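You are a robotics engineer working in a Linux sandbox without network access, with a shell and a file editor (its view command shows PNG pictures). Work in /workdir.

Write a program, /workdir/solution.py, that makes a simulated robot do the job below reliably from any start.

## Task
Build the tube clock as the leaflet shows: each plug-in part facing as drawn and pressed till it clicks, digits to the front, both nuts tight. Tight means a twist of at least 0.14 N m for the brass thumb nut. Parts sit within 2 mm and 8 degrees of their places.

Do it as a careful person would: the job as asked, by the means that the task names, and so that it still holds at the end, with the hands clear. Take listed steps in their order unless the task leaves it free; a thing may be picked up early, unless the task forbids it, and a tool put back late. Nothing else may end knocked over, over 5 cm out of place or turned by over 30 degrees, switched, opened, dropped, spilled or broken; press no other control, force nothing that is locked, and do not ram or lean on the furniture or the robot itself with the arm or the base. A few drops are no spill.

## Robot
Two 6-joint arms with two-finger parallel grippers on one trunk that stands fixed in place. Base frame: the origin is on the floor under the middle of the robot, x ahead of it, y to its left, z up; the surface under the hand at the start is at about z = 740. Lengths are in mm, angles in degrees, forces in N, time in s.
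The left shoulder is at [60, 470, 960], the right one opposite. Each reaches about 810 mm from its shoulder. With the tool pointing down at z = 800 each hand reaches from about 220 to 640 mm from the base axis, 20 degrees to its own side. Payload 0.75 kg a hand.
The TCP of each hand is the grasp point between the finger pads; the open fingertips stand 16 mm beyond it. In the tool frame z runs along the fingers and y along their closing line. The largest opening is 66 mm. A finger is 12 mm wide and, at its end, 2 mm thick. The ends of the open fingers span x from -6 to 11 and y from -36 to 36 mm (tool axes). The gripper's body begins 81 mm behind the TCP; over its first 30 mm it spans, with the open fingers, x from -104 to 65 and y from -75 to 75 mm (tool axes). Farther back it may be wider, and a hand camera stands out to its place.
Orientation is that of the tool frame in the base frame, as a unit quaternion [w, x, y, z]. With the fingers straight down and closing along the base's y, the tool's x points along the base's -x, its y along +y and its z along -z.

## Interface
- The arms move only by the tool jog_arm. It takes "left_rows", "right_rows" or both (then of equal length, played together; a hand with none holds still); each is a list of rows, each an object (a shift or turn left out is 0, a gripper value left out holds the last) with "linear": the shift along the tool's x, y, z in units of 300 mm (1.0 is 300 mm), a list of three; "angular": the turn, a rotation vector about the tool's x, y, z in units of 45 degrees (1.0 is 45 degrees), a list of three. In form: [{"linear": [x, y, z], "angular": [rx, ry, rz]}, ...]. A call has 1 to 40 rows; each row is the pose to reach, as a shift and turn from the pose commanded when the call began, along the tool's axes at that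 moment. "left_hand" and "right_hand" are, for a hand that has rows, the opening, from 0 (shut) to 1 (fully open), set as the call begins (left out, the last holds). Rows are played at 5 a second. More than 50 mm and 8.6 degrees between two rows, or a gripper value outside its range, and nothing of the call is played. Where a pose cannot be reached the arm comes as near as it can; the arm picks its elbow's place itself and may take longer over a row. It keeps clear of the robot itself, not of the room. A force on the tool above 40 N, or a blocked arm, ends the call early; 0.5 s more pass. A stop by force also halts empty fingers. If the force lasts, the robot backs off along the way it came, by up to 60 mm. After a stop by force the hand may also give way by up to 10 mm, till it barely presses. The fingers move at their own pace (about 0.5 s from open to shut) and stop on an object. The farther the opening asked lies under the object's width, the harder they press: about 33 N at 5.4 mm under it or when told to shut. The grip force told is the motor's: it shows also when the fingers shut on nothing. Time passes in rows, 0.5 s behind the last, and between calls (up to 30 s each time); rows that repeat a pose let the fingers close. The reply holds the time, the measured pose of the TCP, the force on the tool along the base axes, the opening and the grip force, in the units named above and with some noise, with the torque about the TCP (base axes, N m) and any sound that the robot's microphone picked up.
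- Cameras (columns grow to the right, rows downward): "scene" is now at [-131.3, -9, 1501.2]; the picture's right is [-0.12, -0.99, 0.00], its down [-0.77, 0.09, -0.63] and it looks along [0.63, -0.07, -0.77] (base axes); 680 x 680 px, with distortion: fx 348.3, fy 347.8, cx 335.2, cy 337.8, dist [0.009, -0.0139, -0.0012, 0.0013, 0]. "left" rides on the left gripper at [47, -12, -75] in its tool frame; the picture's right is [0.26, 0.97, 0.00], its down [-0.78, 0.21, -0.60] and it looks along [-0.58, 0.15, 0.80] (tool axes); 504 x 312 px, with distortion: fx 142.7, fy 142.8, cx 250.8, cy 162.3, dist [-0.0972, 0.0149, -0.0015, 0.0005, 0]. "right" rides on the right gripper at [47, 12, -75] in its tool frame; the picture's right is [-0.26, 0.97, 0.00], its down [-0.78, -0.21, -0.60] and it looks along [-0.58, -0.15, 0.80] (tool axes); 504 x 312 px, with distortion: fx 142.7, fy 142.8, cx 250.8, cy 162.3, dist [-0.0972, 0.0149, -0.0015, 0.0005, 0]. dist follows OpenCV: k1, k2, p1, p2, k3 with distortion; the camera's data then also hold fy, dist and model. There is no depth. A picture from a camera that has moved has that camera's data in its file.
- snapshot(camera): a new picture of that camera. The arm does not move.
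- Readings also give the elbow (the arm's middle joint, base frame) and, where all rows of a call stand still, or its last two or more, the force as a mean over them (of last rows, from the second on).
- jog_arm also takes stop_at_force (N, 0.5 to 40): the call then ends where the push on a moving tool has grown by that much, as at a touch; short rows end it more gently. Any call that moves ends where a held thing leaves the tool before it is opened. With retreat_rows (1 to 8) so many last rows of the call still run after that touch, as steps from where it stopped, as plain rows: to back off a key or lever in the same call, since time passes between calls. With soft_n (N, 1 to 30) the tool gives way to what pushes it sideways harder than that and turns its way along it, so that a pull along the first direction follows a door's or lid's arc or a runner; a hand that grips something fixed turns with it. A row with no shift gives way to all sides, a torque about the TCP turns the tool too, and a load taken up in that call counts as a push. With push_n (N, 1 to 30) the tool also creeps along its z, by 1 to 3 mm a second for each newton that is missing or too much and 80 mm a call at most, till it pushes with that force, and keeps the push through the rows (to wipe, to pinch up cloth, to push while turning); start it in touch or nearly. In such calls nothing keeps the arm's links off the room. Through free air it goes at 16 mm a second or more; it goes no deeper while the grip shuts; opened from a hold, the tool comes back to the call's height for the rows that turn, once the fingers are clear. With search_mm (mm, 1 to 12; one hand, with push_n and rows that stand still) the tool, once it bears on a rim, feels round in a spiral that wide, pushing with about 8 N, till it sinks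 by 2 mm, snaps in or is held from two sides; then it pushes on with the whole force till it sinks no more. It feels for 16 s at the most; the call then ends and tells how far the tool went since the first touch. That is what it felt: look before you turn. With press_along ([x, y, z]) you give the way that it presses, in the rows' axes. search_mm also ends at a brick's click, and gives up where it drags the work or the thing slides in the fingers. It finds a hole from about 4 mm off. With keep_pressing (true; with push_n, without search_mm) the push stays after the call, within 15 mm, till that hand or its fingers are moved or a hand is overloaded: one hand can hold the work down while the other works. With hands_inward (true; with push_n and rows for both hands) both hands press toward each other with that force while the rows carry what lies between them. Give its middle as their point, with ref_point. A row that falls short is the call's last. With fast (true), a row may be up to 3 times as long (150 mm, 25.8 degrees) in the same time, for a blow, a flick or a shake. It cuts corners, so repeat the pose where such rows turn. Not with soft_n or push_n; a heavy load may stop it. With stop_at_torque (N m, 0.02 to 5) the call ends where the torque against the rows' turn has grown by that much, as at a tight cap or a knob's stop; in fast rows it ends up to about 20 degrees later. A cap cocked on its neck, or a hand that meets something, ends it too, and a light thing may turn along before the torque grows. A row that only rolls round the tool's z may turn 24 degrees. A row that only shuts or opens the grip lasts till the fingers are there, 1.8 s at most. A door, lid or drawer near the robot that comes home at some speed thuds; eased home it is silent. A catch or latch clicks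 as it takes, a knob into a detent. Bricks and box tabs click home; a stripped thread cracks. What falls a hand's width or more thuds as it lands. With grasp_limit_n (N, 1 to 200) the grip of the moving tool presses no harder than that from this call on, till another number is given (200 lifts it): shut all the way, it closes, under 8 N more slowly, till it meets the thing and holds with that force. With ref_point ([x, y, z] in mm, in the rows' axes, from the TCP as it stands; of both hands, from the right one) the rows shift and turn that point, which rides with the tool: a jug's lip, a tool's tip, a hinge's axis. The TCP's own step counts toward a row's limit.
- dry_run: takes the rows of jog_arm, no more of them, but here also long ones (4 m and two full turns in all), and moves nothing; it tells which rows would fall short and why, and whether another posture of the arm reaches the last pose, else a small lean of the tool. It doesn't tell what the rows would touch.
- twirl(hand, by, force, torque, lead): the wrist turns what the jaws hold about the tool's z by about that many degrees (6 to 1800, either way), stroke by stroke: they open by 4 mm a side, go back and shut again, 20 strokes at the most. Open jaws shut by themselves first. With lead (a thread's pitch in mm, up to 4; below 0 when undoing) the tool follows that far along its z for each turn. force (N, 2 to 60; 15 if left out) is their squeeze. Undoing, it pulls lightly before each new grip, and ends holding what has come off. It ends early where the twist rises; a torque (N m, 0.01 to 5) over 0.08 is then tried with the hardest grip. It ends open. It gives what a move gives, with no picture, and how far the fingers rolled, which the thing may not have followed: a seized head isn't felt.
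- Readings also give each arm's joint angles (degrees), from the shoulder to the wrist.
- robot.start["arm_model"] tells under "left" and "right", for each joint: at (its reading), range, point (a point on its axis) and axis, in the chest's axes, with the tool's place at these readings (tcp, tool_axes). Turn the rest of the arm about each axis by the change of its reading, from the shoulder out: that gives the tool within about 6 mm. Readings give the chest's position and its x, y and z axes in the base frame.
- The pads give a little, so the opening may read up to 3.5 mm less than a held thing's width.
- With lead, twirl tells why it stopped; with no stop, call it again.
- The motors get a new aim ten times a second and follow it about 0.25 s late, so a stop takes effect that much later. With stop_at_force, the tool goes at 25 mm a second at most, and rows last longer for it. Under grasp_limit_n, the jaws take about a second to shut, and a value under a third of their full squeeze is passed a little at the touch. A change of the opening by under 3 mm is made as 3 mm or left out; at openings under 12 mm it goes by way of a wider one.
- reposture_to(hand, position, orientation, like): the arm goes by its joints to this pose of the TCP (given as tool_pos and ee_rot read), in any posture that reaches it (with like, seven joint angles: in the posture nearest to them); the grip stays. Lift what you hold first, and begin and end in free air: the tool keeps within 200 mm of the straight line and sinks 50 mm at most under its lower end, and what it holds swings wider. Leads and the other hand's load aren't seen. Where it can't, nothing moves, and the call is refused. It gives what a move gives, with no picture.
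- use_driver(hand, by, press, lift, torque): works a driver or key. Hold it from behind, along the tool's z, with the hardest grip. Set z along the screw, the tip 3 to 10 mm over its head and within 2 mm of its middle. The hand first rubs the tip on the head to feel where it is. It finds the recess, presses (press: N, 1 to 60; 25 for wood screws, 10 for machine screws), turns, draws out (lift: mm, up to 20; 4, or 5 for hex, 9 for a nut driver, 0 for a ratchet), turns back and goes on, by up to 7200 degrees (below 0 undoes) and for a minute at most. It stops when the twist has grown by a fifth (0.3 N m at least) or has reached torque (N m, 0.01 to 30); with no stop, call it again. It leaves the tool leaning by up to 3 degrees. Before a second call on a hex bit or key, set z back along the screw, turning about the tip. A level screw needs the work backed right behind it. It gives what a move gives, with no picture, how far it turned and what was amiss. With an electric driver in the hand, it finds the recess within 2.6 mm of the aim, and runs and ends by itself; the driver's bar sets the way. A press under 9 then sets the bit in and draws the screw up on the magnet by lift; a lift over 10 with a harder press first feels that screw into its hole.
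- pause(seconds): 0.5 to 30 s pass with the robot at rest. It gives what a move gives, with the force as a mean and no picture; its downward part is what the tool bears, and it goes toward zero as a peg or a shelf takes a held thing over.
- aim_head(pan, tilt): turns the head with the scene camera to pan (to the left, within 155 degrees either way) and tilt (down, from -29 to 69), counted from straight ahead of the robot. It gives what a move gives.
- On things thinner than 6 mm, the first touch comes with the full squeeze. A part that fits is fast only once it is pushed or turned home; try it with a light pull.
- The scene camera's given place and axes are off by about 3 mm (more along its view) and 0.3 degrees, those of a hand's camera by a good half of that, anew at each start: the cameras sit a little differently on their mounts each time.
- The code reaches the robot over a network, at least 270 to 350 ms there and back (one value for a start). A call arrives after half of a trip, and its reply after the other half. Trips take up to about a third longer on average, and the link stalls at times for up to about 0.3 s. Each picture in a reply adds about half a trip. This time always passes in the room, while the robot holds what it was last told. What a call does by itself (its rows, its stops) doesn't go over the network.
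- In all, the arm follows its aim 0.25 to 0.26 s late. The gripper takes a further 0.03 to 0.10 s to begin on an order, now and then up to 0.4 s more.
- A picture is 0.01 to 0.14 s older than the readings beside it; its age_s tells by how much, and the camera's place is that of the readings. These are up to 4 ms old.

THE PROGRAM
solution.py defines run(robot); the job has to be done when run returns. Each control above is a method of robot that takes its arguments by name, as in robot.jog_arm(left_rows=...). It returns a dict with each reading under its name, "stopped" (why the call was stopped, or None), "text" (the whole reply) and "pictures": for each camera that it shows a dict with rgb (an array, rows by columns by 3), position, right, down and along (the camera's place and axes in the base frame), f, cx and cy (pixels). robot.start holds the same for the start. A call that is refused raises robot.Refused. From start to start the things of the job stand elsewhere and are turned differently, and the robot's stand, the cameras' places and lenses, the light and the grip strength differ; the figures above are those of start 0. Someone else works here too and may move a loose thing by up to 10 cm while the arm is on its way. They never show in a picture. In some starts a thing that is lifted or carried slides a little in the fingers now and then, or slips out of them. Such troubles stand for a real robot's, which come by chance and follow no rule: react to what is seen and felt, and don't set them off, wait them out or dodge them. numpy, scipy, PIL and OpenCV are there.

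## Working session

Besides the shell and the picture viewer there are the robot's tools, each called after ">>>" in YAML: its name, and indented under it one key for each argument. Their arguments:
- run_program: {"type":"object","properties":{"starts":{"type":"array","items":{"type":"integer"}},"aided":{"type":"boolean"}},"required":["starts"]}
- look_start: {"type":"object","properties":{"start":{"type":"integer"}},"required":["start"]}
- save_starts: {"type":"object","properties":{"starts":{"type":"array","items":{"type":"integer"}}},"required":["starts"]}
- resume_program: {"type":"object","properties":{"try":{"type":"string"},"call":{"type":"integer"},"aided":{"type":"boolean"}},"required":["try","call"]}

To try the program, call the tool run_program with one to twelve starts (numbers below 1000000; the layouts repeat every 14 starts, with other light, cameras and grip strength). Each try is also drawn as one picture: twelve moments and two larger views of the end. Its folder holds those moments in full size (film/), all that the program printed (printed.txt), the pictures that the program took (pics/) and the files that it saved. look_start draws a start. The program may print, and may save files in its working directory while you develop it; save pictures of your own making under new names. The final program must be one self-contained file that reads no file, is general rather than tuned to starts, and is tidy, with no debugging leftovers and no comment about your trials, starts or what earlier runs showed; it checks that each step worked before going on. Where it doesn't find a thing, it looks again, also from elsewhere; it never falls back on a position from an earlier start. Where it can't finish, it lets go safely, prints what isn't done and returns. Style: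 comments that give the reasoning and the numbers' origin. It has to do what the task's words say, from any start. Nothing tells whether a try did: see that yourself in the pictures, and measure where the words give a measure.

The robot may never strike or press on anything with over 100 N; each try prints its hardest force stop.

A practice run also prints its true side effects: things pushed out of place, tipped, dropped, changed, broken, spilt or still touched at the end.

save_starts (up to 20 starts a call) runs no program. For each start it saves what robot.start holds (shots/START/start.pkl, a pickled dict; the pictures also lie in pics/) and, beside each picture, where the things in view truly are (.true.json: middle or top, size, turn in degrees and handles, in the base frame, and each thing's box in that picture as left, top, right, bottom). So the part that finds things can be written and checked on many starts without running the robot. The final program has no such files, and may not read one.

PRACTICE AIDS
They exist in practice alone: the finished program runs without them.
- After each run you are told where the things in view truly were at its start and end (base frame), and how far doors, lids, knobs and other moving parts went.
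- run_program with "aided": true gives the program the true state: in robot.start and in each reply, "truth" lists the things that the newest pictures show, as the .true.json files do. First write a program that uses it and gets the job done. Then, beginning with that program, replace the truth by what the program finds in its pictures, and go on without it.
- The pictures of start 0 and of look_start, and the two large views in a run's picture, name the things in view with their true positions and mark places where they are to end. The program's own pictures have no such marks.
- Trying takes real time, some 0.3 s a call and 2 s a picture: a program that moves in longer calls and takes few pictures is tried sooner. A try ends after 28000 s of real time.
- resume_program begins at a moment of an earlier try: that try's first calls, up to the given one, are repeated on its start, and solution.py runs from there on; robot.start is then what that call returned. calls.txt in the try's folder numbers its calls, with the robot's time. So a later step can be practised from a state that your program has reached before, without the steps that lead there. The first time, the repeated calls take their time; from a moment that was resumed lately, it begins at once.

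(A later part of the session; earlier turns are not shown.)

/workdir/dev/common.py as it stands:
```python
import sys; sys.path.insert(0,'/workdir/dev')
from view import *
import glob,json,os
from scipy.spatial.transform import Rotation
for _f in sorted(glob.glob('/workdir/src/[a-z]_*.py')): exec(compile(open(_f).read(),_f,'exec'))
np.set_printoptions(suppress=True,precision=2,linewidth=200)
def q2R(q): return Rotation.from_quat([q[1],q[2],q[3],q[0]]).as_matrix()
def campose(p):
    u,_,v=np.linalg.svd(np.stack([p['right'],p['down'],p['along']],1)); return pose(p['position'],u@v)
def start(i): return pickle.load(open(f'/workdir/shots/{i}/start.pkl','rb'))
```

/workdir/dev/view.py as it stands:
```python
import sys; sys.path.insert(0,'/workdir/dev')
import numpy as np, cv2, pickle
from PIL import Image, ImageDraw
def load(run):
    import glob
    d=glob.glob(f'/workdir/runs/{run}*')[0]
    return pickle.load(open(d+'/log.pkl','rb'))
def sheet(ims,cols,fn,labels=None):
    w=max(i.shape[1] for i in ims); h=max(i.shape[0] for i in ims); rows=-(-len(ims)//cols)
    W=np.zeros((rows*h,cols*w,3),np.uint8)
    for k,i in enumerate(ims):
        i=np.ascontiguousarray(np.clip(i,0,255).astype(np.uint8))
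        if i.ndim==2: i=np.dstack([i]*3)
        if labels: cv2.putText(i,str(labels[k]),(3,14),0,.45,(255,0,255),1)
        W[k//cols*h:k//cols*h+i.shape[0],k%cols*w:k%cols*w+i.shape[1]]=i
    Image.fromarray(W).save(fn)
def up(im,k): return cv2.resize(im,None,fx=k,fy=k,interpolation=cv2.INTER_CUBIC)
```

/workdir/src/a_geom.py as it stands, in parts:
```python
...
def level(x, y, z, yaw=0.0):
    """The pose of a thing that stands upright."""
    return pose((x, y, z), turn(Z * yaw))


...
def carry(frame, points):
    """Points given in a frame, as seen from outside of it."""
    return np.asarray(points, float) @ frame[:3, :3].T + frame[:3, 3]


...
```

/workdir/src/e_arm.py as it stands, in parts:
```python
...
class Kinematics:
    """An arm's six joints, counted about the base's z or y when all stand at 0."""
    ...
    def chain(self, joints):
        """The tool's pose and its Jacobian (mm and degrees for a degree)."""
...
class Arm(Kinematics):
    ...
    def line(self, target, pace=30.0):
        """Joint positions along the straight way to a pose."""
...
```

View /workdir/v/a.png

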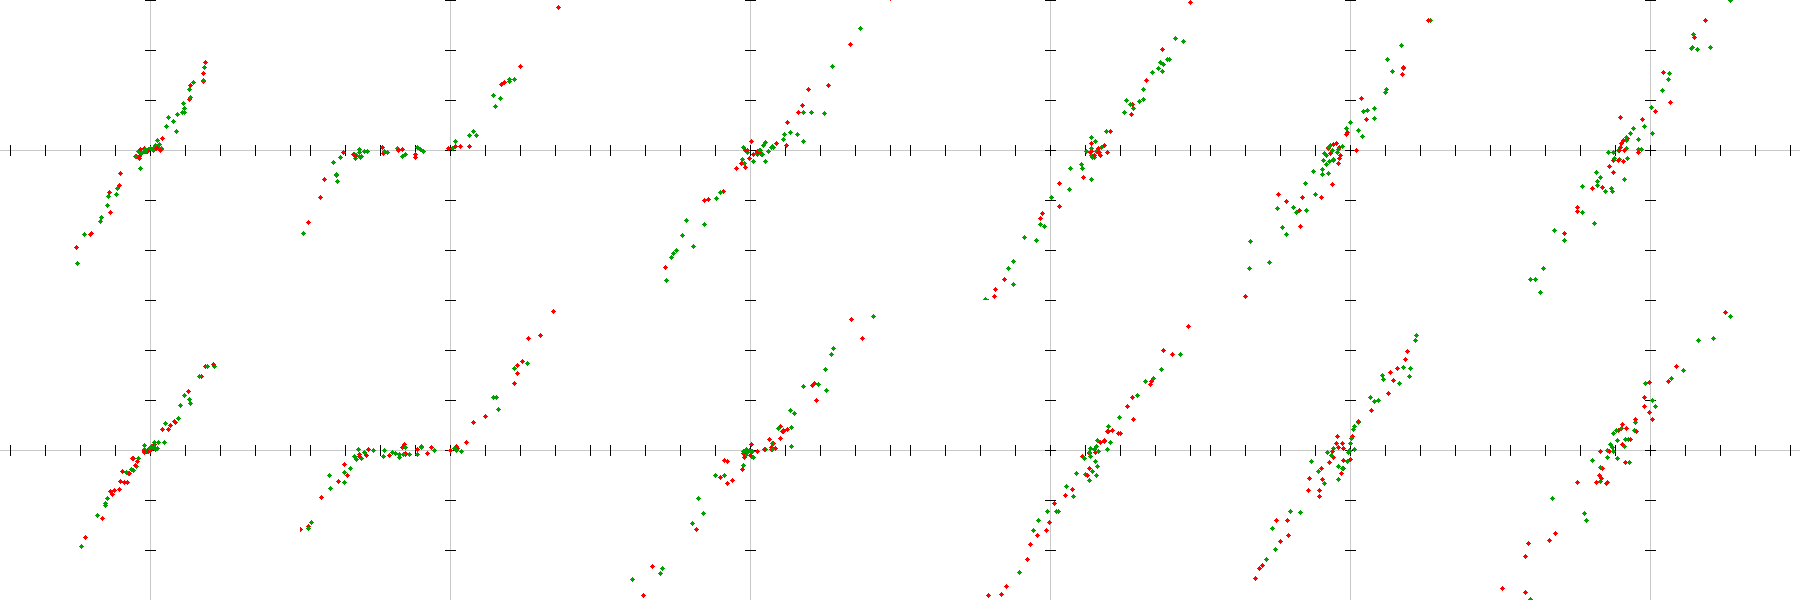

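```bash
cd /workdir/dev; export OMP_NUM_THREADS=1 OPENBLAS_NUM_THREADS=1; cat > j4.py <<'EOF'
from common import *
from scipy.optimize import least_squares
K=Kinematics((60,-470,960))
for run in ('009','010'):
  for q0,D in load(run):
    U=np.array([d[2] for d in D])-q0; Q=np.array([d[3] for d in D])-q0; N=np.array([d[1] for d in D])
    E=[];P=[]
    for k in range(6):
        def pred(x):
            e=U[1:,k]-x[0]-Q[:-1,k]; s=np.clip(e,-abs(x[1]),abs(x[1]))
            return Q[:-1,k]+(e-s)+s*x[2]
        r=least_squares(lambda x:np.r_[pred(x)-Q[1:,k],.1*(x[2]-.1)],[np.mean(U[:,k]-Q[:,k]),[.1,.8,.3,.1,.1,.1][k],.1]); P.append(r.x); E.append(r.fun[:-1])
    E=np.array(E).T; J=K.chain(q0)[1]; C=E@J.T
    a=np.radians(q0[0]); Rr=np.array([[np.cos(a),np.sin(a),0],[-np.sin(a),np.cos(a),0],[0,0,1]])
    C=np.c_[C[:,:3]@Rr.T,C[:,3:]@Rr.T]
    print(run,np.array(P).T.ravel(),'\n  joint sd',E.std(0),'cart',C.std(0),'lag1',[round(np.corrcoef(C[1:,k],C[:-1,k])[0,1],2) for k in range(6)])
    print(np.corrcoef(E.T)[[0,0,1,2,3],[3,5,2,4,5]])
print(np.round(C[:40].T,2))
EOF
python j4.py
```

```text
009 [-0.01 -0.58  0.17  0.66 -0.16 -0.23  0.13  0.9   0.6   0.39  0.19  0.17  0.15  0.05  0.36  0.48  0.19  0.14] 
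  joint sd [0.05 0.06 0.13 0.11 0.16 0.12] cart [0.55 0.39 0.57 0.1  0.14 0.12] lag1 [np.float64(0.11), np.float64(-0.14), np.float64(0.2), np.float64(0.01), np.float64(0.06), np.float64(-0.02)]
[-0.52  0.3  -0.48 -0.62 -0.23]
009 [ 0.03 -0.21  0.06 -0.16 -0.07  0.09  0.12  0.85  0.49  0.34  0.36  0.2   0.11  0.06  0.24  0.31  0.35  0.16] 
  joint sd [0.06 0.07 0.11 0.11 0.14 0.15] cart [0.6  0.41 0.56 0.09 0.15 0.12] lag1 [np.float64(-0.11), np.float64(-0.02), np.float64(-0.09), np.float64(0.12), np.float64(-0.09), np.float64(0.09)]
[-0.54  0.49 -0.35 -0.54 -0.56]
010 [-0.01 -0.62  0.19  0.67 -0.17 -0.37  0.06  0.81  0.28  0.06  0.03 -0.01  0.1   0.06  0.24  0.11 -0.26  0.  ] 
  joint sd [0.06 0.06 0.09 0.09 0.14 0.14] cart [0.41 0.52 0.48 0.08 0.12 0.13] lag1 [np.float64(-0.05), np.float64(-0.12), np.float64(-0.01), np.float64(-0.3), np.float64(0.04), np.float64(0.13)]
[-0.34  0.35 -0.53 -0.62 -0.24]
010 [-0.02 -0.57  0.09  0.71 -0.12 -0.47  0.07  0.76  0.28  0.29  0.03  0.03  0.14  0.04  0.26  0.86 -0.3   0.2 ] 
  joint sd [0.04 0.05 0.1  0.09 0.12 0.17] cart [0.4  0.4  0.49 0.08 0.1  0.16] lag1 [np.float64(0.06), np.float64(-0.1), np.float64(0.14), np.float64(-0.19), np.float64(0.15), np.float64(0.03)]
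[-0.32  0.19 -0.44 -0.62 -0.6 ]
[[ 0.05  0.12  0.15 -0.74 -0.02 -0.28 -0.06 -0.91  0.23 -0.19  0.11  0.97 -0.43 -0.54 -0.33 -0.14 -0.38  0.15  0.46  0.35 -0.26  0.07  0.31  0.53  0.39  0.84 -0.64 -0.1   0.03 -0.32  0.   -0.
  -0.08  0.27 -0.78 -0.07 -0.12 -0.68  0.2  -0.16]
 [ 0.65 -0.27 -0.25  0.04 -0.16 -0.82 -0.06 -0.32  0.15 -0.19  0.74 -0.48  0.66 -0.57 -0.12  0.56  0.05 -0.14  0.31  0.08 -0.05  1.02 -0.39  0.61  0.42 -0.01 -0.08  0.27  0.42  0.13  0.48  0.25
  -0.18  0.09 -0.54  0.26 -0.17 -0.3  -0.17  0.17]
 [-0.47 -0.32 -0.39 -0.4   0.49  0.53  0.06  0.43  0.56 -0.55  0.06  0.15 -1.18  0.07 -0.06  0.23 -0.79  0.12  0.61  1.29  0.07 -0.07 -0.19  0.68 -0.09  0.8  -0.45 -0.55  0.32 -0.49 -0.42 -0.37
  -0.92  0.16  0.38 -1.11 -0.52 -0.66 -0.25 -0.76]
 [ 0.05 -0.06 -0.08  0.08  0.1  -0.13 -0.07  0.03 -0.04 -0.14  0.07 -0.07  0.08 -0.09 -0.07 -0.03  0.01 -0.08 -0.04  0.04 -0.07  0.1   0.08  0.    0.06  0.04  0.03  0.01 -0.02  0.2   0.05 -0.12
   0.02 -0.03  0.08 -0.07 -0.09  0.12 -0.08  0.05]
 [-0.01 -0.11 -0.02  0.12  0.11 -0.13 -0.05  0.24  0.02 -0.03 -0.07 -0.21 -0.03  0.03  0.1   0.12  0.11  0.04 -0.02 -0.17  0.14 -0.01 -0.06 -0.07 -0.07 -0.06  0.19  0.04  0.01  0.    0.11  0.12
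  -0.    0.01  0.16  0.1   0.11  0.25 -0.07  0.03]
 [-0.06  0.13 -0.24  0.08 -0.15 -0.11  0.07 -0.15  0.28  0.07  0.13 -0.09  0.19 -0.19 -0.24  0.15 -0.02 -0.16  0.03  0.05  0.11  0.23  0.09  0.09 -0.16  0.05  0.04  0.05  0.11  0.13  0.26 -0.16
  -0.01  0.18  0.1  -0.15 -0.18  0.24  0.36  0.01]]
```

```bash
cd /workdir/dev; export OMP_NUM_THREADS=1 OPENBLAS_NUM_THREADS=1; cat > lay.py <<'EOF'
from common import *
def things(i):
    T={}
    for c in ('scene','left','right'):
        for t in json.load(open(f'/workdir/shots/{i}/pics/000_{c}.true.json'))['things']: T[t['name'],tuple(t['centre'])]=t
    return list(T.values())
if __name__=='__main__':
    ims=[]; k=.42
    for i in range(14):
        im=np.full((int(620*k),int(1000*k),3),255,np.uint8); P=lambda x,y:(int((450-y)*k),int((800-x)*k))
        for s in (470,-470):
            for r in (595,700): cv2.circle(im,P(60,s),int(r*k),(200,200,255) if r==595 else (230,230,230),1)
        far=0
        for t in things(i):
            F=level(*t['centre'],t['yaw']); a,b=t['size'][0]/2,t['size'][1]/2
            c={'clock base':(0,120,0),'gold cover plate':(200,160,0),'black sleeve':(0,0,0),'controller chip':(0,0,0),'red power module':(255,0,0),'blue timer module':(0,0,255),'brass thumb nut':(200,160,0),'digit tube':(255,100,0),'round buzzer':(0,200,200)}.get(t['name'],(170,170,170))
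            pts=np.array([P(*p[:2]) for p in carry(F,[(a,b,0),(a,-b,0),(-a,-b,0),(-a,b,0)])]); cv2.polylines(im,[pts],True,c,1)
            if t['name'] in('clock base','gold cover plate'): cv2.line(im,tuple(map(int,pts[1])),tuple(map(int,pts[2])),c,3)
            if t['name']=='digit tube': far=max(far,np.hypot(t['centre'][0]-60,t['centre'][1]-470))
        print(i,round(far),[(t['name'][:9],t['yaw']) for t in things(i) if t['name'] in ('tube rack','gold cover plate','clock base')],[t['yaw'] for t in things(i) if t['name']=='digit tube'])
        ims.append(im)
    sheet(ims,4,'/workdir/v/a.png',list(range(14)))
EOF
python lay.py
```

```text
0 630 [('clock bas', -152.0), ('gold cove', -89.0)] [-89.0, -111.0, -72.0, -102.0, -85.0, -125.0]
1 590 [('clock bas', 174.0), ('gold cove', -94.0)] [-70.0, -92.0, -53.0, -83.0, -66.0, -106.0]
2 604 [('clock bas', 174.0), ('gold cove', -77.0), ('tube rack', -53.0)] [-45.0, -67.0, -28.0, -58.0, -41.0, -81.0]
3 623 [('clock bas', -97.0), ('gold cove', -87.0), ('tube rack', -91.0)] [-83.0, -105.0, -66.0, -96.0, -79.0, -119.0]
4 493 [('clock bas', -47.0), ('gold cove', -102.0), ('tube rack', -66.0)] [-58.0, -80.0, -41.0, -71.0, -54.0, -94.0]
5 658 [('clock bas', -128.0), ('gold cove', -125.0)] [-71.0, -93.0, -54.0, -84.0, -67.0, -107.0]
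6 479 [('clock bas', -96.0), ('gold cove', -96.0)] [-99.0, -121.0, -82.0, -112.0, -95.0, -135.0]
7 559 [('clock bas', 102.0), ('gold cove', -99.0), ('tube rack', -81.0)] [-73.0, -95.0, -56.0, -86.0, -69.0, -109.0]
8 454 [('clock bas', 136.0), ('gold cove', -86.0), ('tube rack', -105.0)] [-97.0, -119.0, -80.0, -110.0, -93.0, -133.0]
9 498 [('clock bas', -97.0), ('gold cove', -91.0)] [-77.0, -99.0, -60.0, -90.0, -73.0, -113.0]
10 475 [('clock bas', -93.0), ('gold cove', -92.0)] [-84.0, -106.0, -67.0, -97.0, -80.0, -120.0]
11 507 [('clock bas', -74.0), ('gold cove', -87.0)] [-73.0, -95.0, -56.0, -86.0, -69.0, -109.0]
12 580 [('clock bas', 0.0), ('gold cove', -68.0)] [-44.0, -66.0, -27.0, -57.0, -40.0, -80.0]
13 627 [('clock bas', 69.0), ('gold cove', -69.0)] [-106.0, -128.0, -89.0, -119.0, -102.0, -142.0]
```

View /workdir/v/a.png

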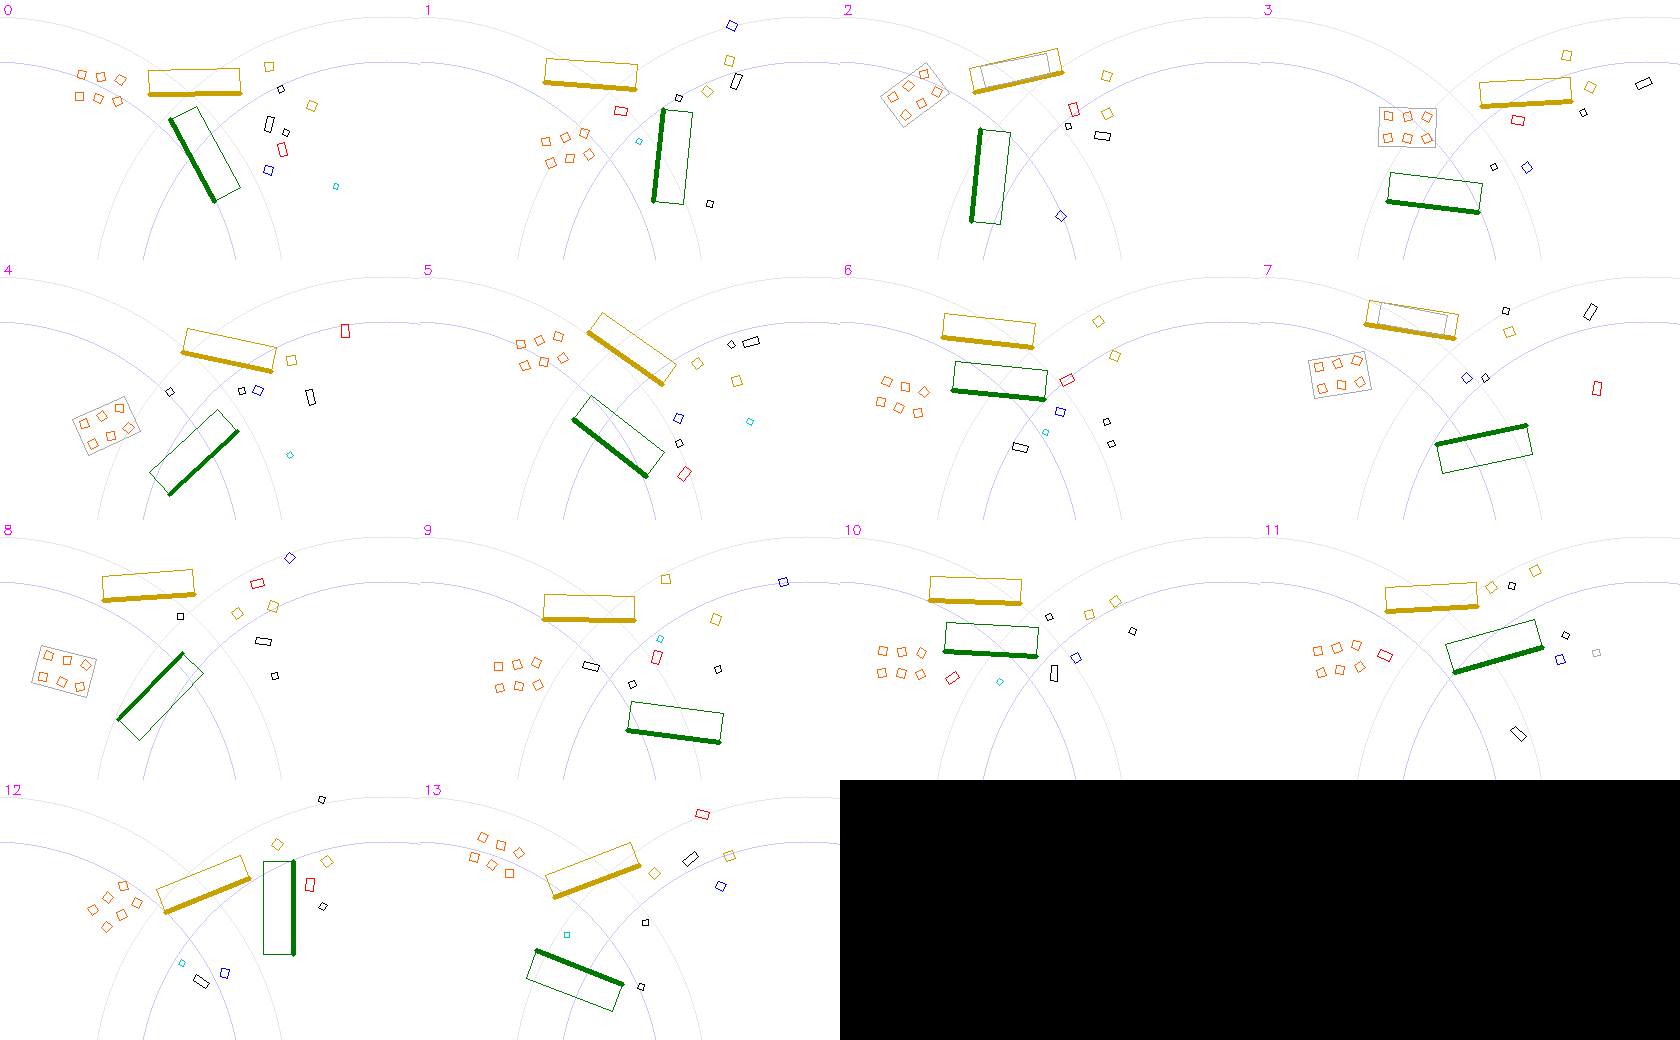

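```bash
cd /workdir; df -h . | tail -1; python - <<'EOF'
import pickle,json
P=pickle.load(open('dev/baseP.pkl','rb')); print({k:round(v,2) for k,v in P.items()})
s=pickle.load(open('shots/3/start.pkl','rb'))
p=s['pictures']['right']; print({k:v for k,v in p.items() if k!='rgb'}); print(list(s))
for i in (2,7):
  for c in ('left','right','scene'):
    for t in json.load(open(f'shots/{i}/pics/000_{c}.true.json'))['things']:
        if 'rest' in t['name'] or 'plate' in t['name']: print(t)
EOF
ls runs/006_start3/pics | head -5; cat runs/006_start3/pics/$(ls runs/006_start3/pics | grep json | head -1)
```

```text
/dev/vda        252G  1.6G   80G   2% /
{'wood': np.float64(10.17), 'pcb': 12.0, 'px': np.float64(105.94), 'py': np.float64(32.03), 'r1': np.float64(13.06), 'r2': np.float64(48.24), 'r3': np.float64(74.53), 'ry': np.float64(-14.27), 'ro': np.float64(12.02), 'ri': np.float64(8.68), 'rh': np.float64(19.62), 'sy': np.float64(17.36), 'cx': np.float64(-55.18), 'rx': np.float64(-1.47), 'bx': np.float64(40.81), 'zx': np.float64(70.68), 'sh': np.float64(15.63), 'cl': np.float64(18.81), 'cw': np.float64(8.47), 'rl': np.float64(15.73), 'rw': np.float64(9.76), 'bl': np.float64(10.73), 'bw': np.float64(9.7), 'zr': np.float64(6.76), 'wall': np.float64(1.69), 'dot': np.float64(-69.49), 'dr': np.float64(2.81), 'yx': np.float64(-8.6), 'yl': np.float64(6.22), 'yw': np.float64(6.33), 'sx': np.float64(38.22), 'sr': np.float64(6.27), 'stx': np.float64(98.87), 'sty': np.float64(4.11), 'str': np.float64(2.15), 'pad': np.float64(4.99), 'wl': 110, 'ww': np.float64(34.76), 'rb': 19, 'ro2': np.float64(11.06), 'rc': np.float64(18.22), 'ch': 1.0, 'sc': 14.0, 'pz': 0.1, 'thr': np.float64(38.07), 'top': np.float64(48.88)}
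{'position': array([ 410.3, -284.2, 1076.2]), 'right': array([ 0.2535,  0.9673, -0.008 ]), 'down': array([ 0.7842, -0.2007,  0.5872]), 'along': array([ 0.5664, -0.1552, -0.8093]), 'f': 142.7, 'cx': 250.8, 'cy': 162.3, 'fy': 142.8, 'dist': array([-0.0972,  0.0149, -0.0015,  0.0005,  0.    ]), 'model': 'radial', 'age_s': 0.039}
['stopped', 'text', 't', 'left_tool_pos', 'left_ee_rot', 'left_wrist_force', 'left_torque', 'left_opening', 'left_grip_force', 'left_joint angles', 'left_elbow', 'right_tool_pos', 'right_ee_rot', 'right_wrist_force', 'right_torque', 'right_opening', 'right_grip_force', 'right_joint angles', 'right_elbow', 'chest position', 'chest axes', 'head pan, tilt', 'pictures', 'arm_model']
{'name': 'gold cover plate', 'centre': [632.0, 31.0, 753.0], 'size': [216.0, 58.0, 3.0], 'yaw': -77.0, 'tilt': 0, 'foot_top_z': [752.0, 755.0], 'box': [145, 168, 227, 186]}
{'name': 'cover rest', 'centre': [632.0, 31.0, 746.0], 'size': [160.0, 50.0, 12.0], 'yaw': -79.0, 'tilt': 0, 'foot_top_z': [740.0, 752.0], 'box': [186, 167, 216, 176]}
{'name': 'gold cover plate', 'centre': [632.0, 31.0, 753.0], 'size': [216.0, 58.0, 3.0], 'yaw': -77.0, 'tilt': 0, 'foot_top_z': [752.0, 755.0], 'box': [284, 177, 327, 201]}
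{'name': 'cover rest', 'centre': [632.0, 31.0, 746.0], 'size': [160.0, 50.0, 12.0], 'yaw': -79.0, 'tilt': 0, 'foot_top_z': [740.0, 752.0], 'box': [292, 178, 323, 191]}
{'name': 'gold cover plate', 'centre': [632.0, 31.0, 753.0], 'size': [216.0, 58.0, 3.0], 'yaw': -77.0, 'tilt': 0, 'foot_top_z': [752.0, 755.0], 'box': [339, 233, 417, 252]}
{'name': 'cover rest', 'centre': [632.0, 31.0, 746.0], 'size': [160.0, 50.0, 12.0], 'yaw': -79.0, 'tilt': 0, 'foot_top_z': [740.0, 752.0], 'box': [348, 242, 406, 253]}
{'name': 'gold cover plate', 'centre': [659.0, 88.0, 753.0], 'size': [216.0, 58.0, 3.0], 'yaw': -99.0, 'tilt': 0, 'foot_top_z': [752.0, 755.0], 'box': [185, 178, 252, 206]}
{'name': 'cover rest', 'centre': [659.0, 88.0, 746.0], 'size': [160.0, 50.0, 12.0], 'yaw': -101.0, 'tilt': 0, 'foot_top_z': [740.0, 752.0], 'box': [195, 179, 243, 197]}
{'name': 'gold cover plate', 'centre': [659.0, 88.0, 753.0], 'size': [216.0, 58.0, 3.0], 'yaw': -99.0, 'tilt': 0, 'foot_top_z': [752.0, 755.0], 'box': [317, 168, 380, 181]}
{'name': 'cover rest', 'centre': [659.0, 88.0, 746.0], 'size': [160.0, 50.0, 12.0], 'yaw': -101.0, 'tilt': 0, 'foot_top_z': [740.0, 752.0], 'box': [360, 169, 371, 173]}
{'name': 'gold cover plate', 'centre': [659.0, 88.0, 753.0], 'size': [216.0, 58.0, 3.0], 'yaw': -99.0, 'tilt': 0, 'foot_top_z': [752.0, 755.0], 'box': [307, 329, 370, 346]}
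{'name': 'cover rest', 'centre': [659.0, 88.0, 746.0], 'size': [160.0, 50.0, 12.0], 'yaw': -101.0, 'tilt': 0, 'foot_top_z': [740.0, 752.0], 'box': [314, 332, 360, 347]}
000_left.json
000_left.png
000_right.json
000_right.png
000_scene.json
{"position": [298.5, 57.3, 1062.5], "right": [-0.2523, 0.9675, 0.0182], "down": [0.7821, 0.1928, 0.5926], "along": [0.5699, 0.1637, -0.8052], "f": 142.7, "cx": 250.8, "cy": 162.3, "fy": 142.8, "dist": [-0.0972, 0.0149, -0.0015, 0.0005, 0], "model": "radial", "age_s": 0.033}
```

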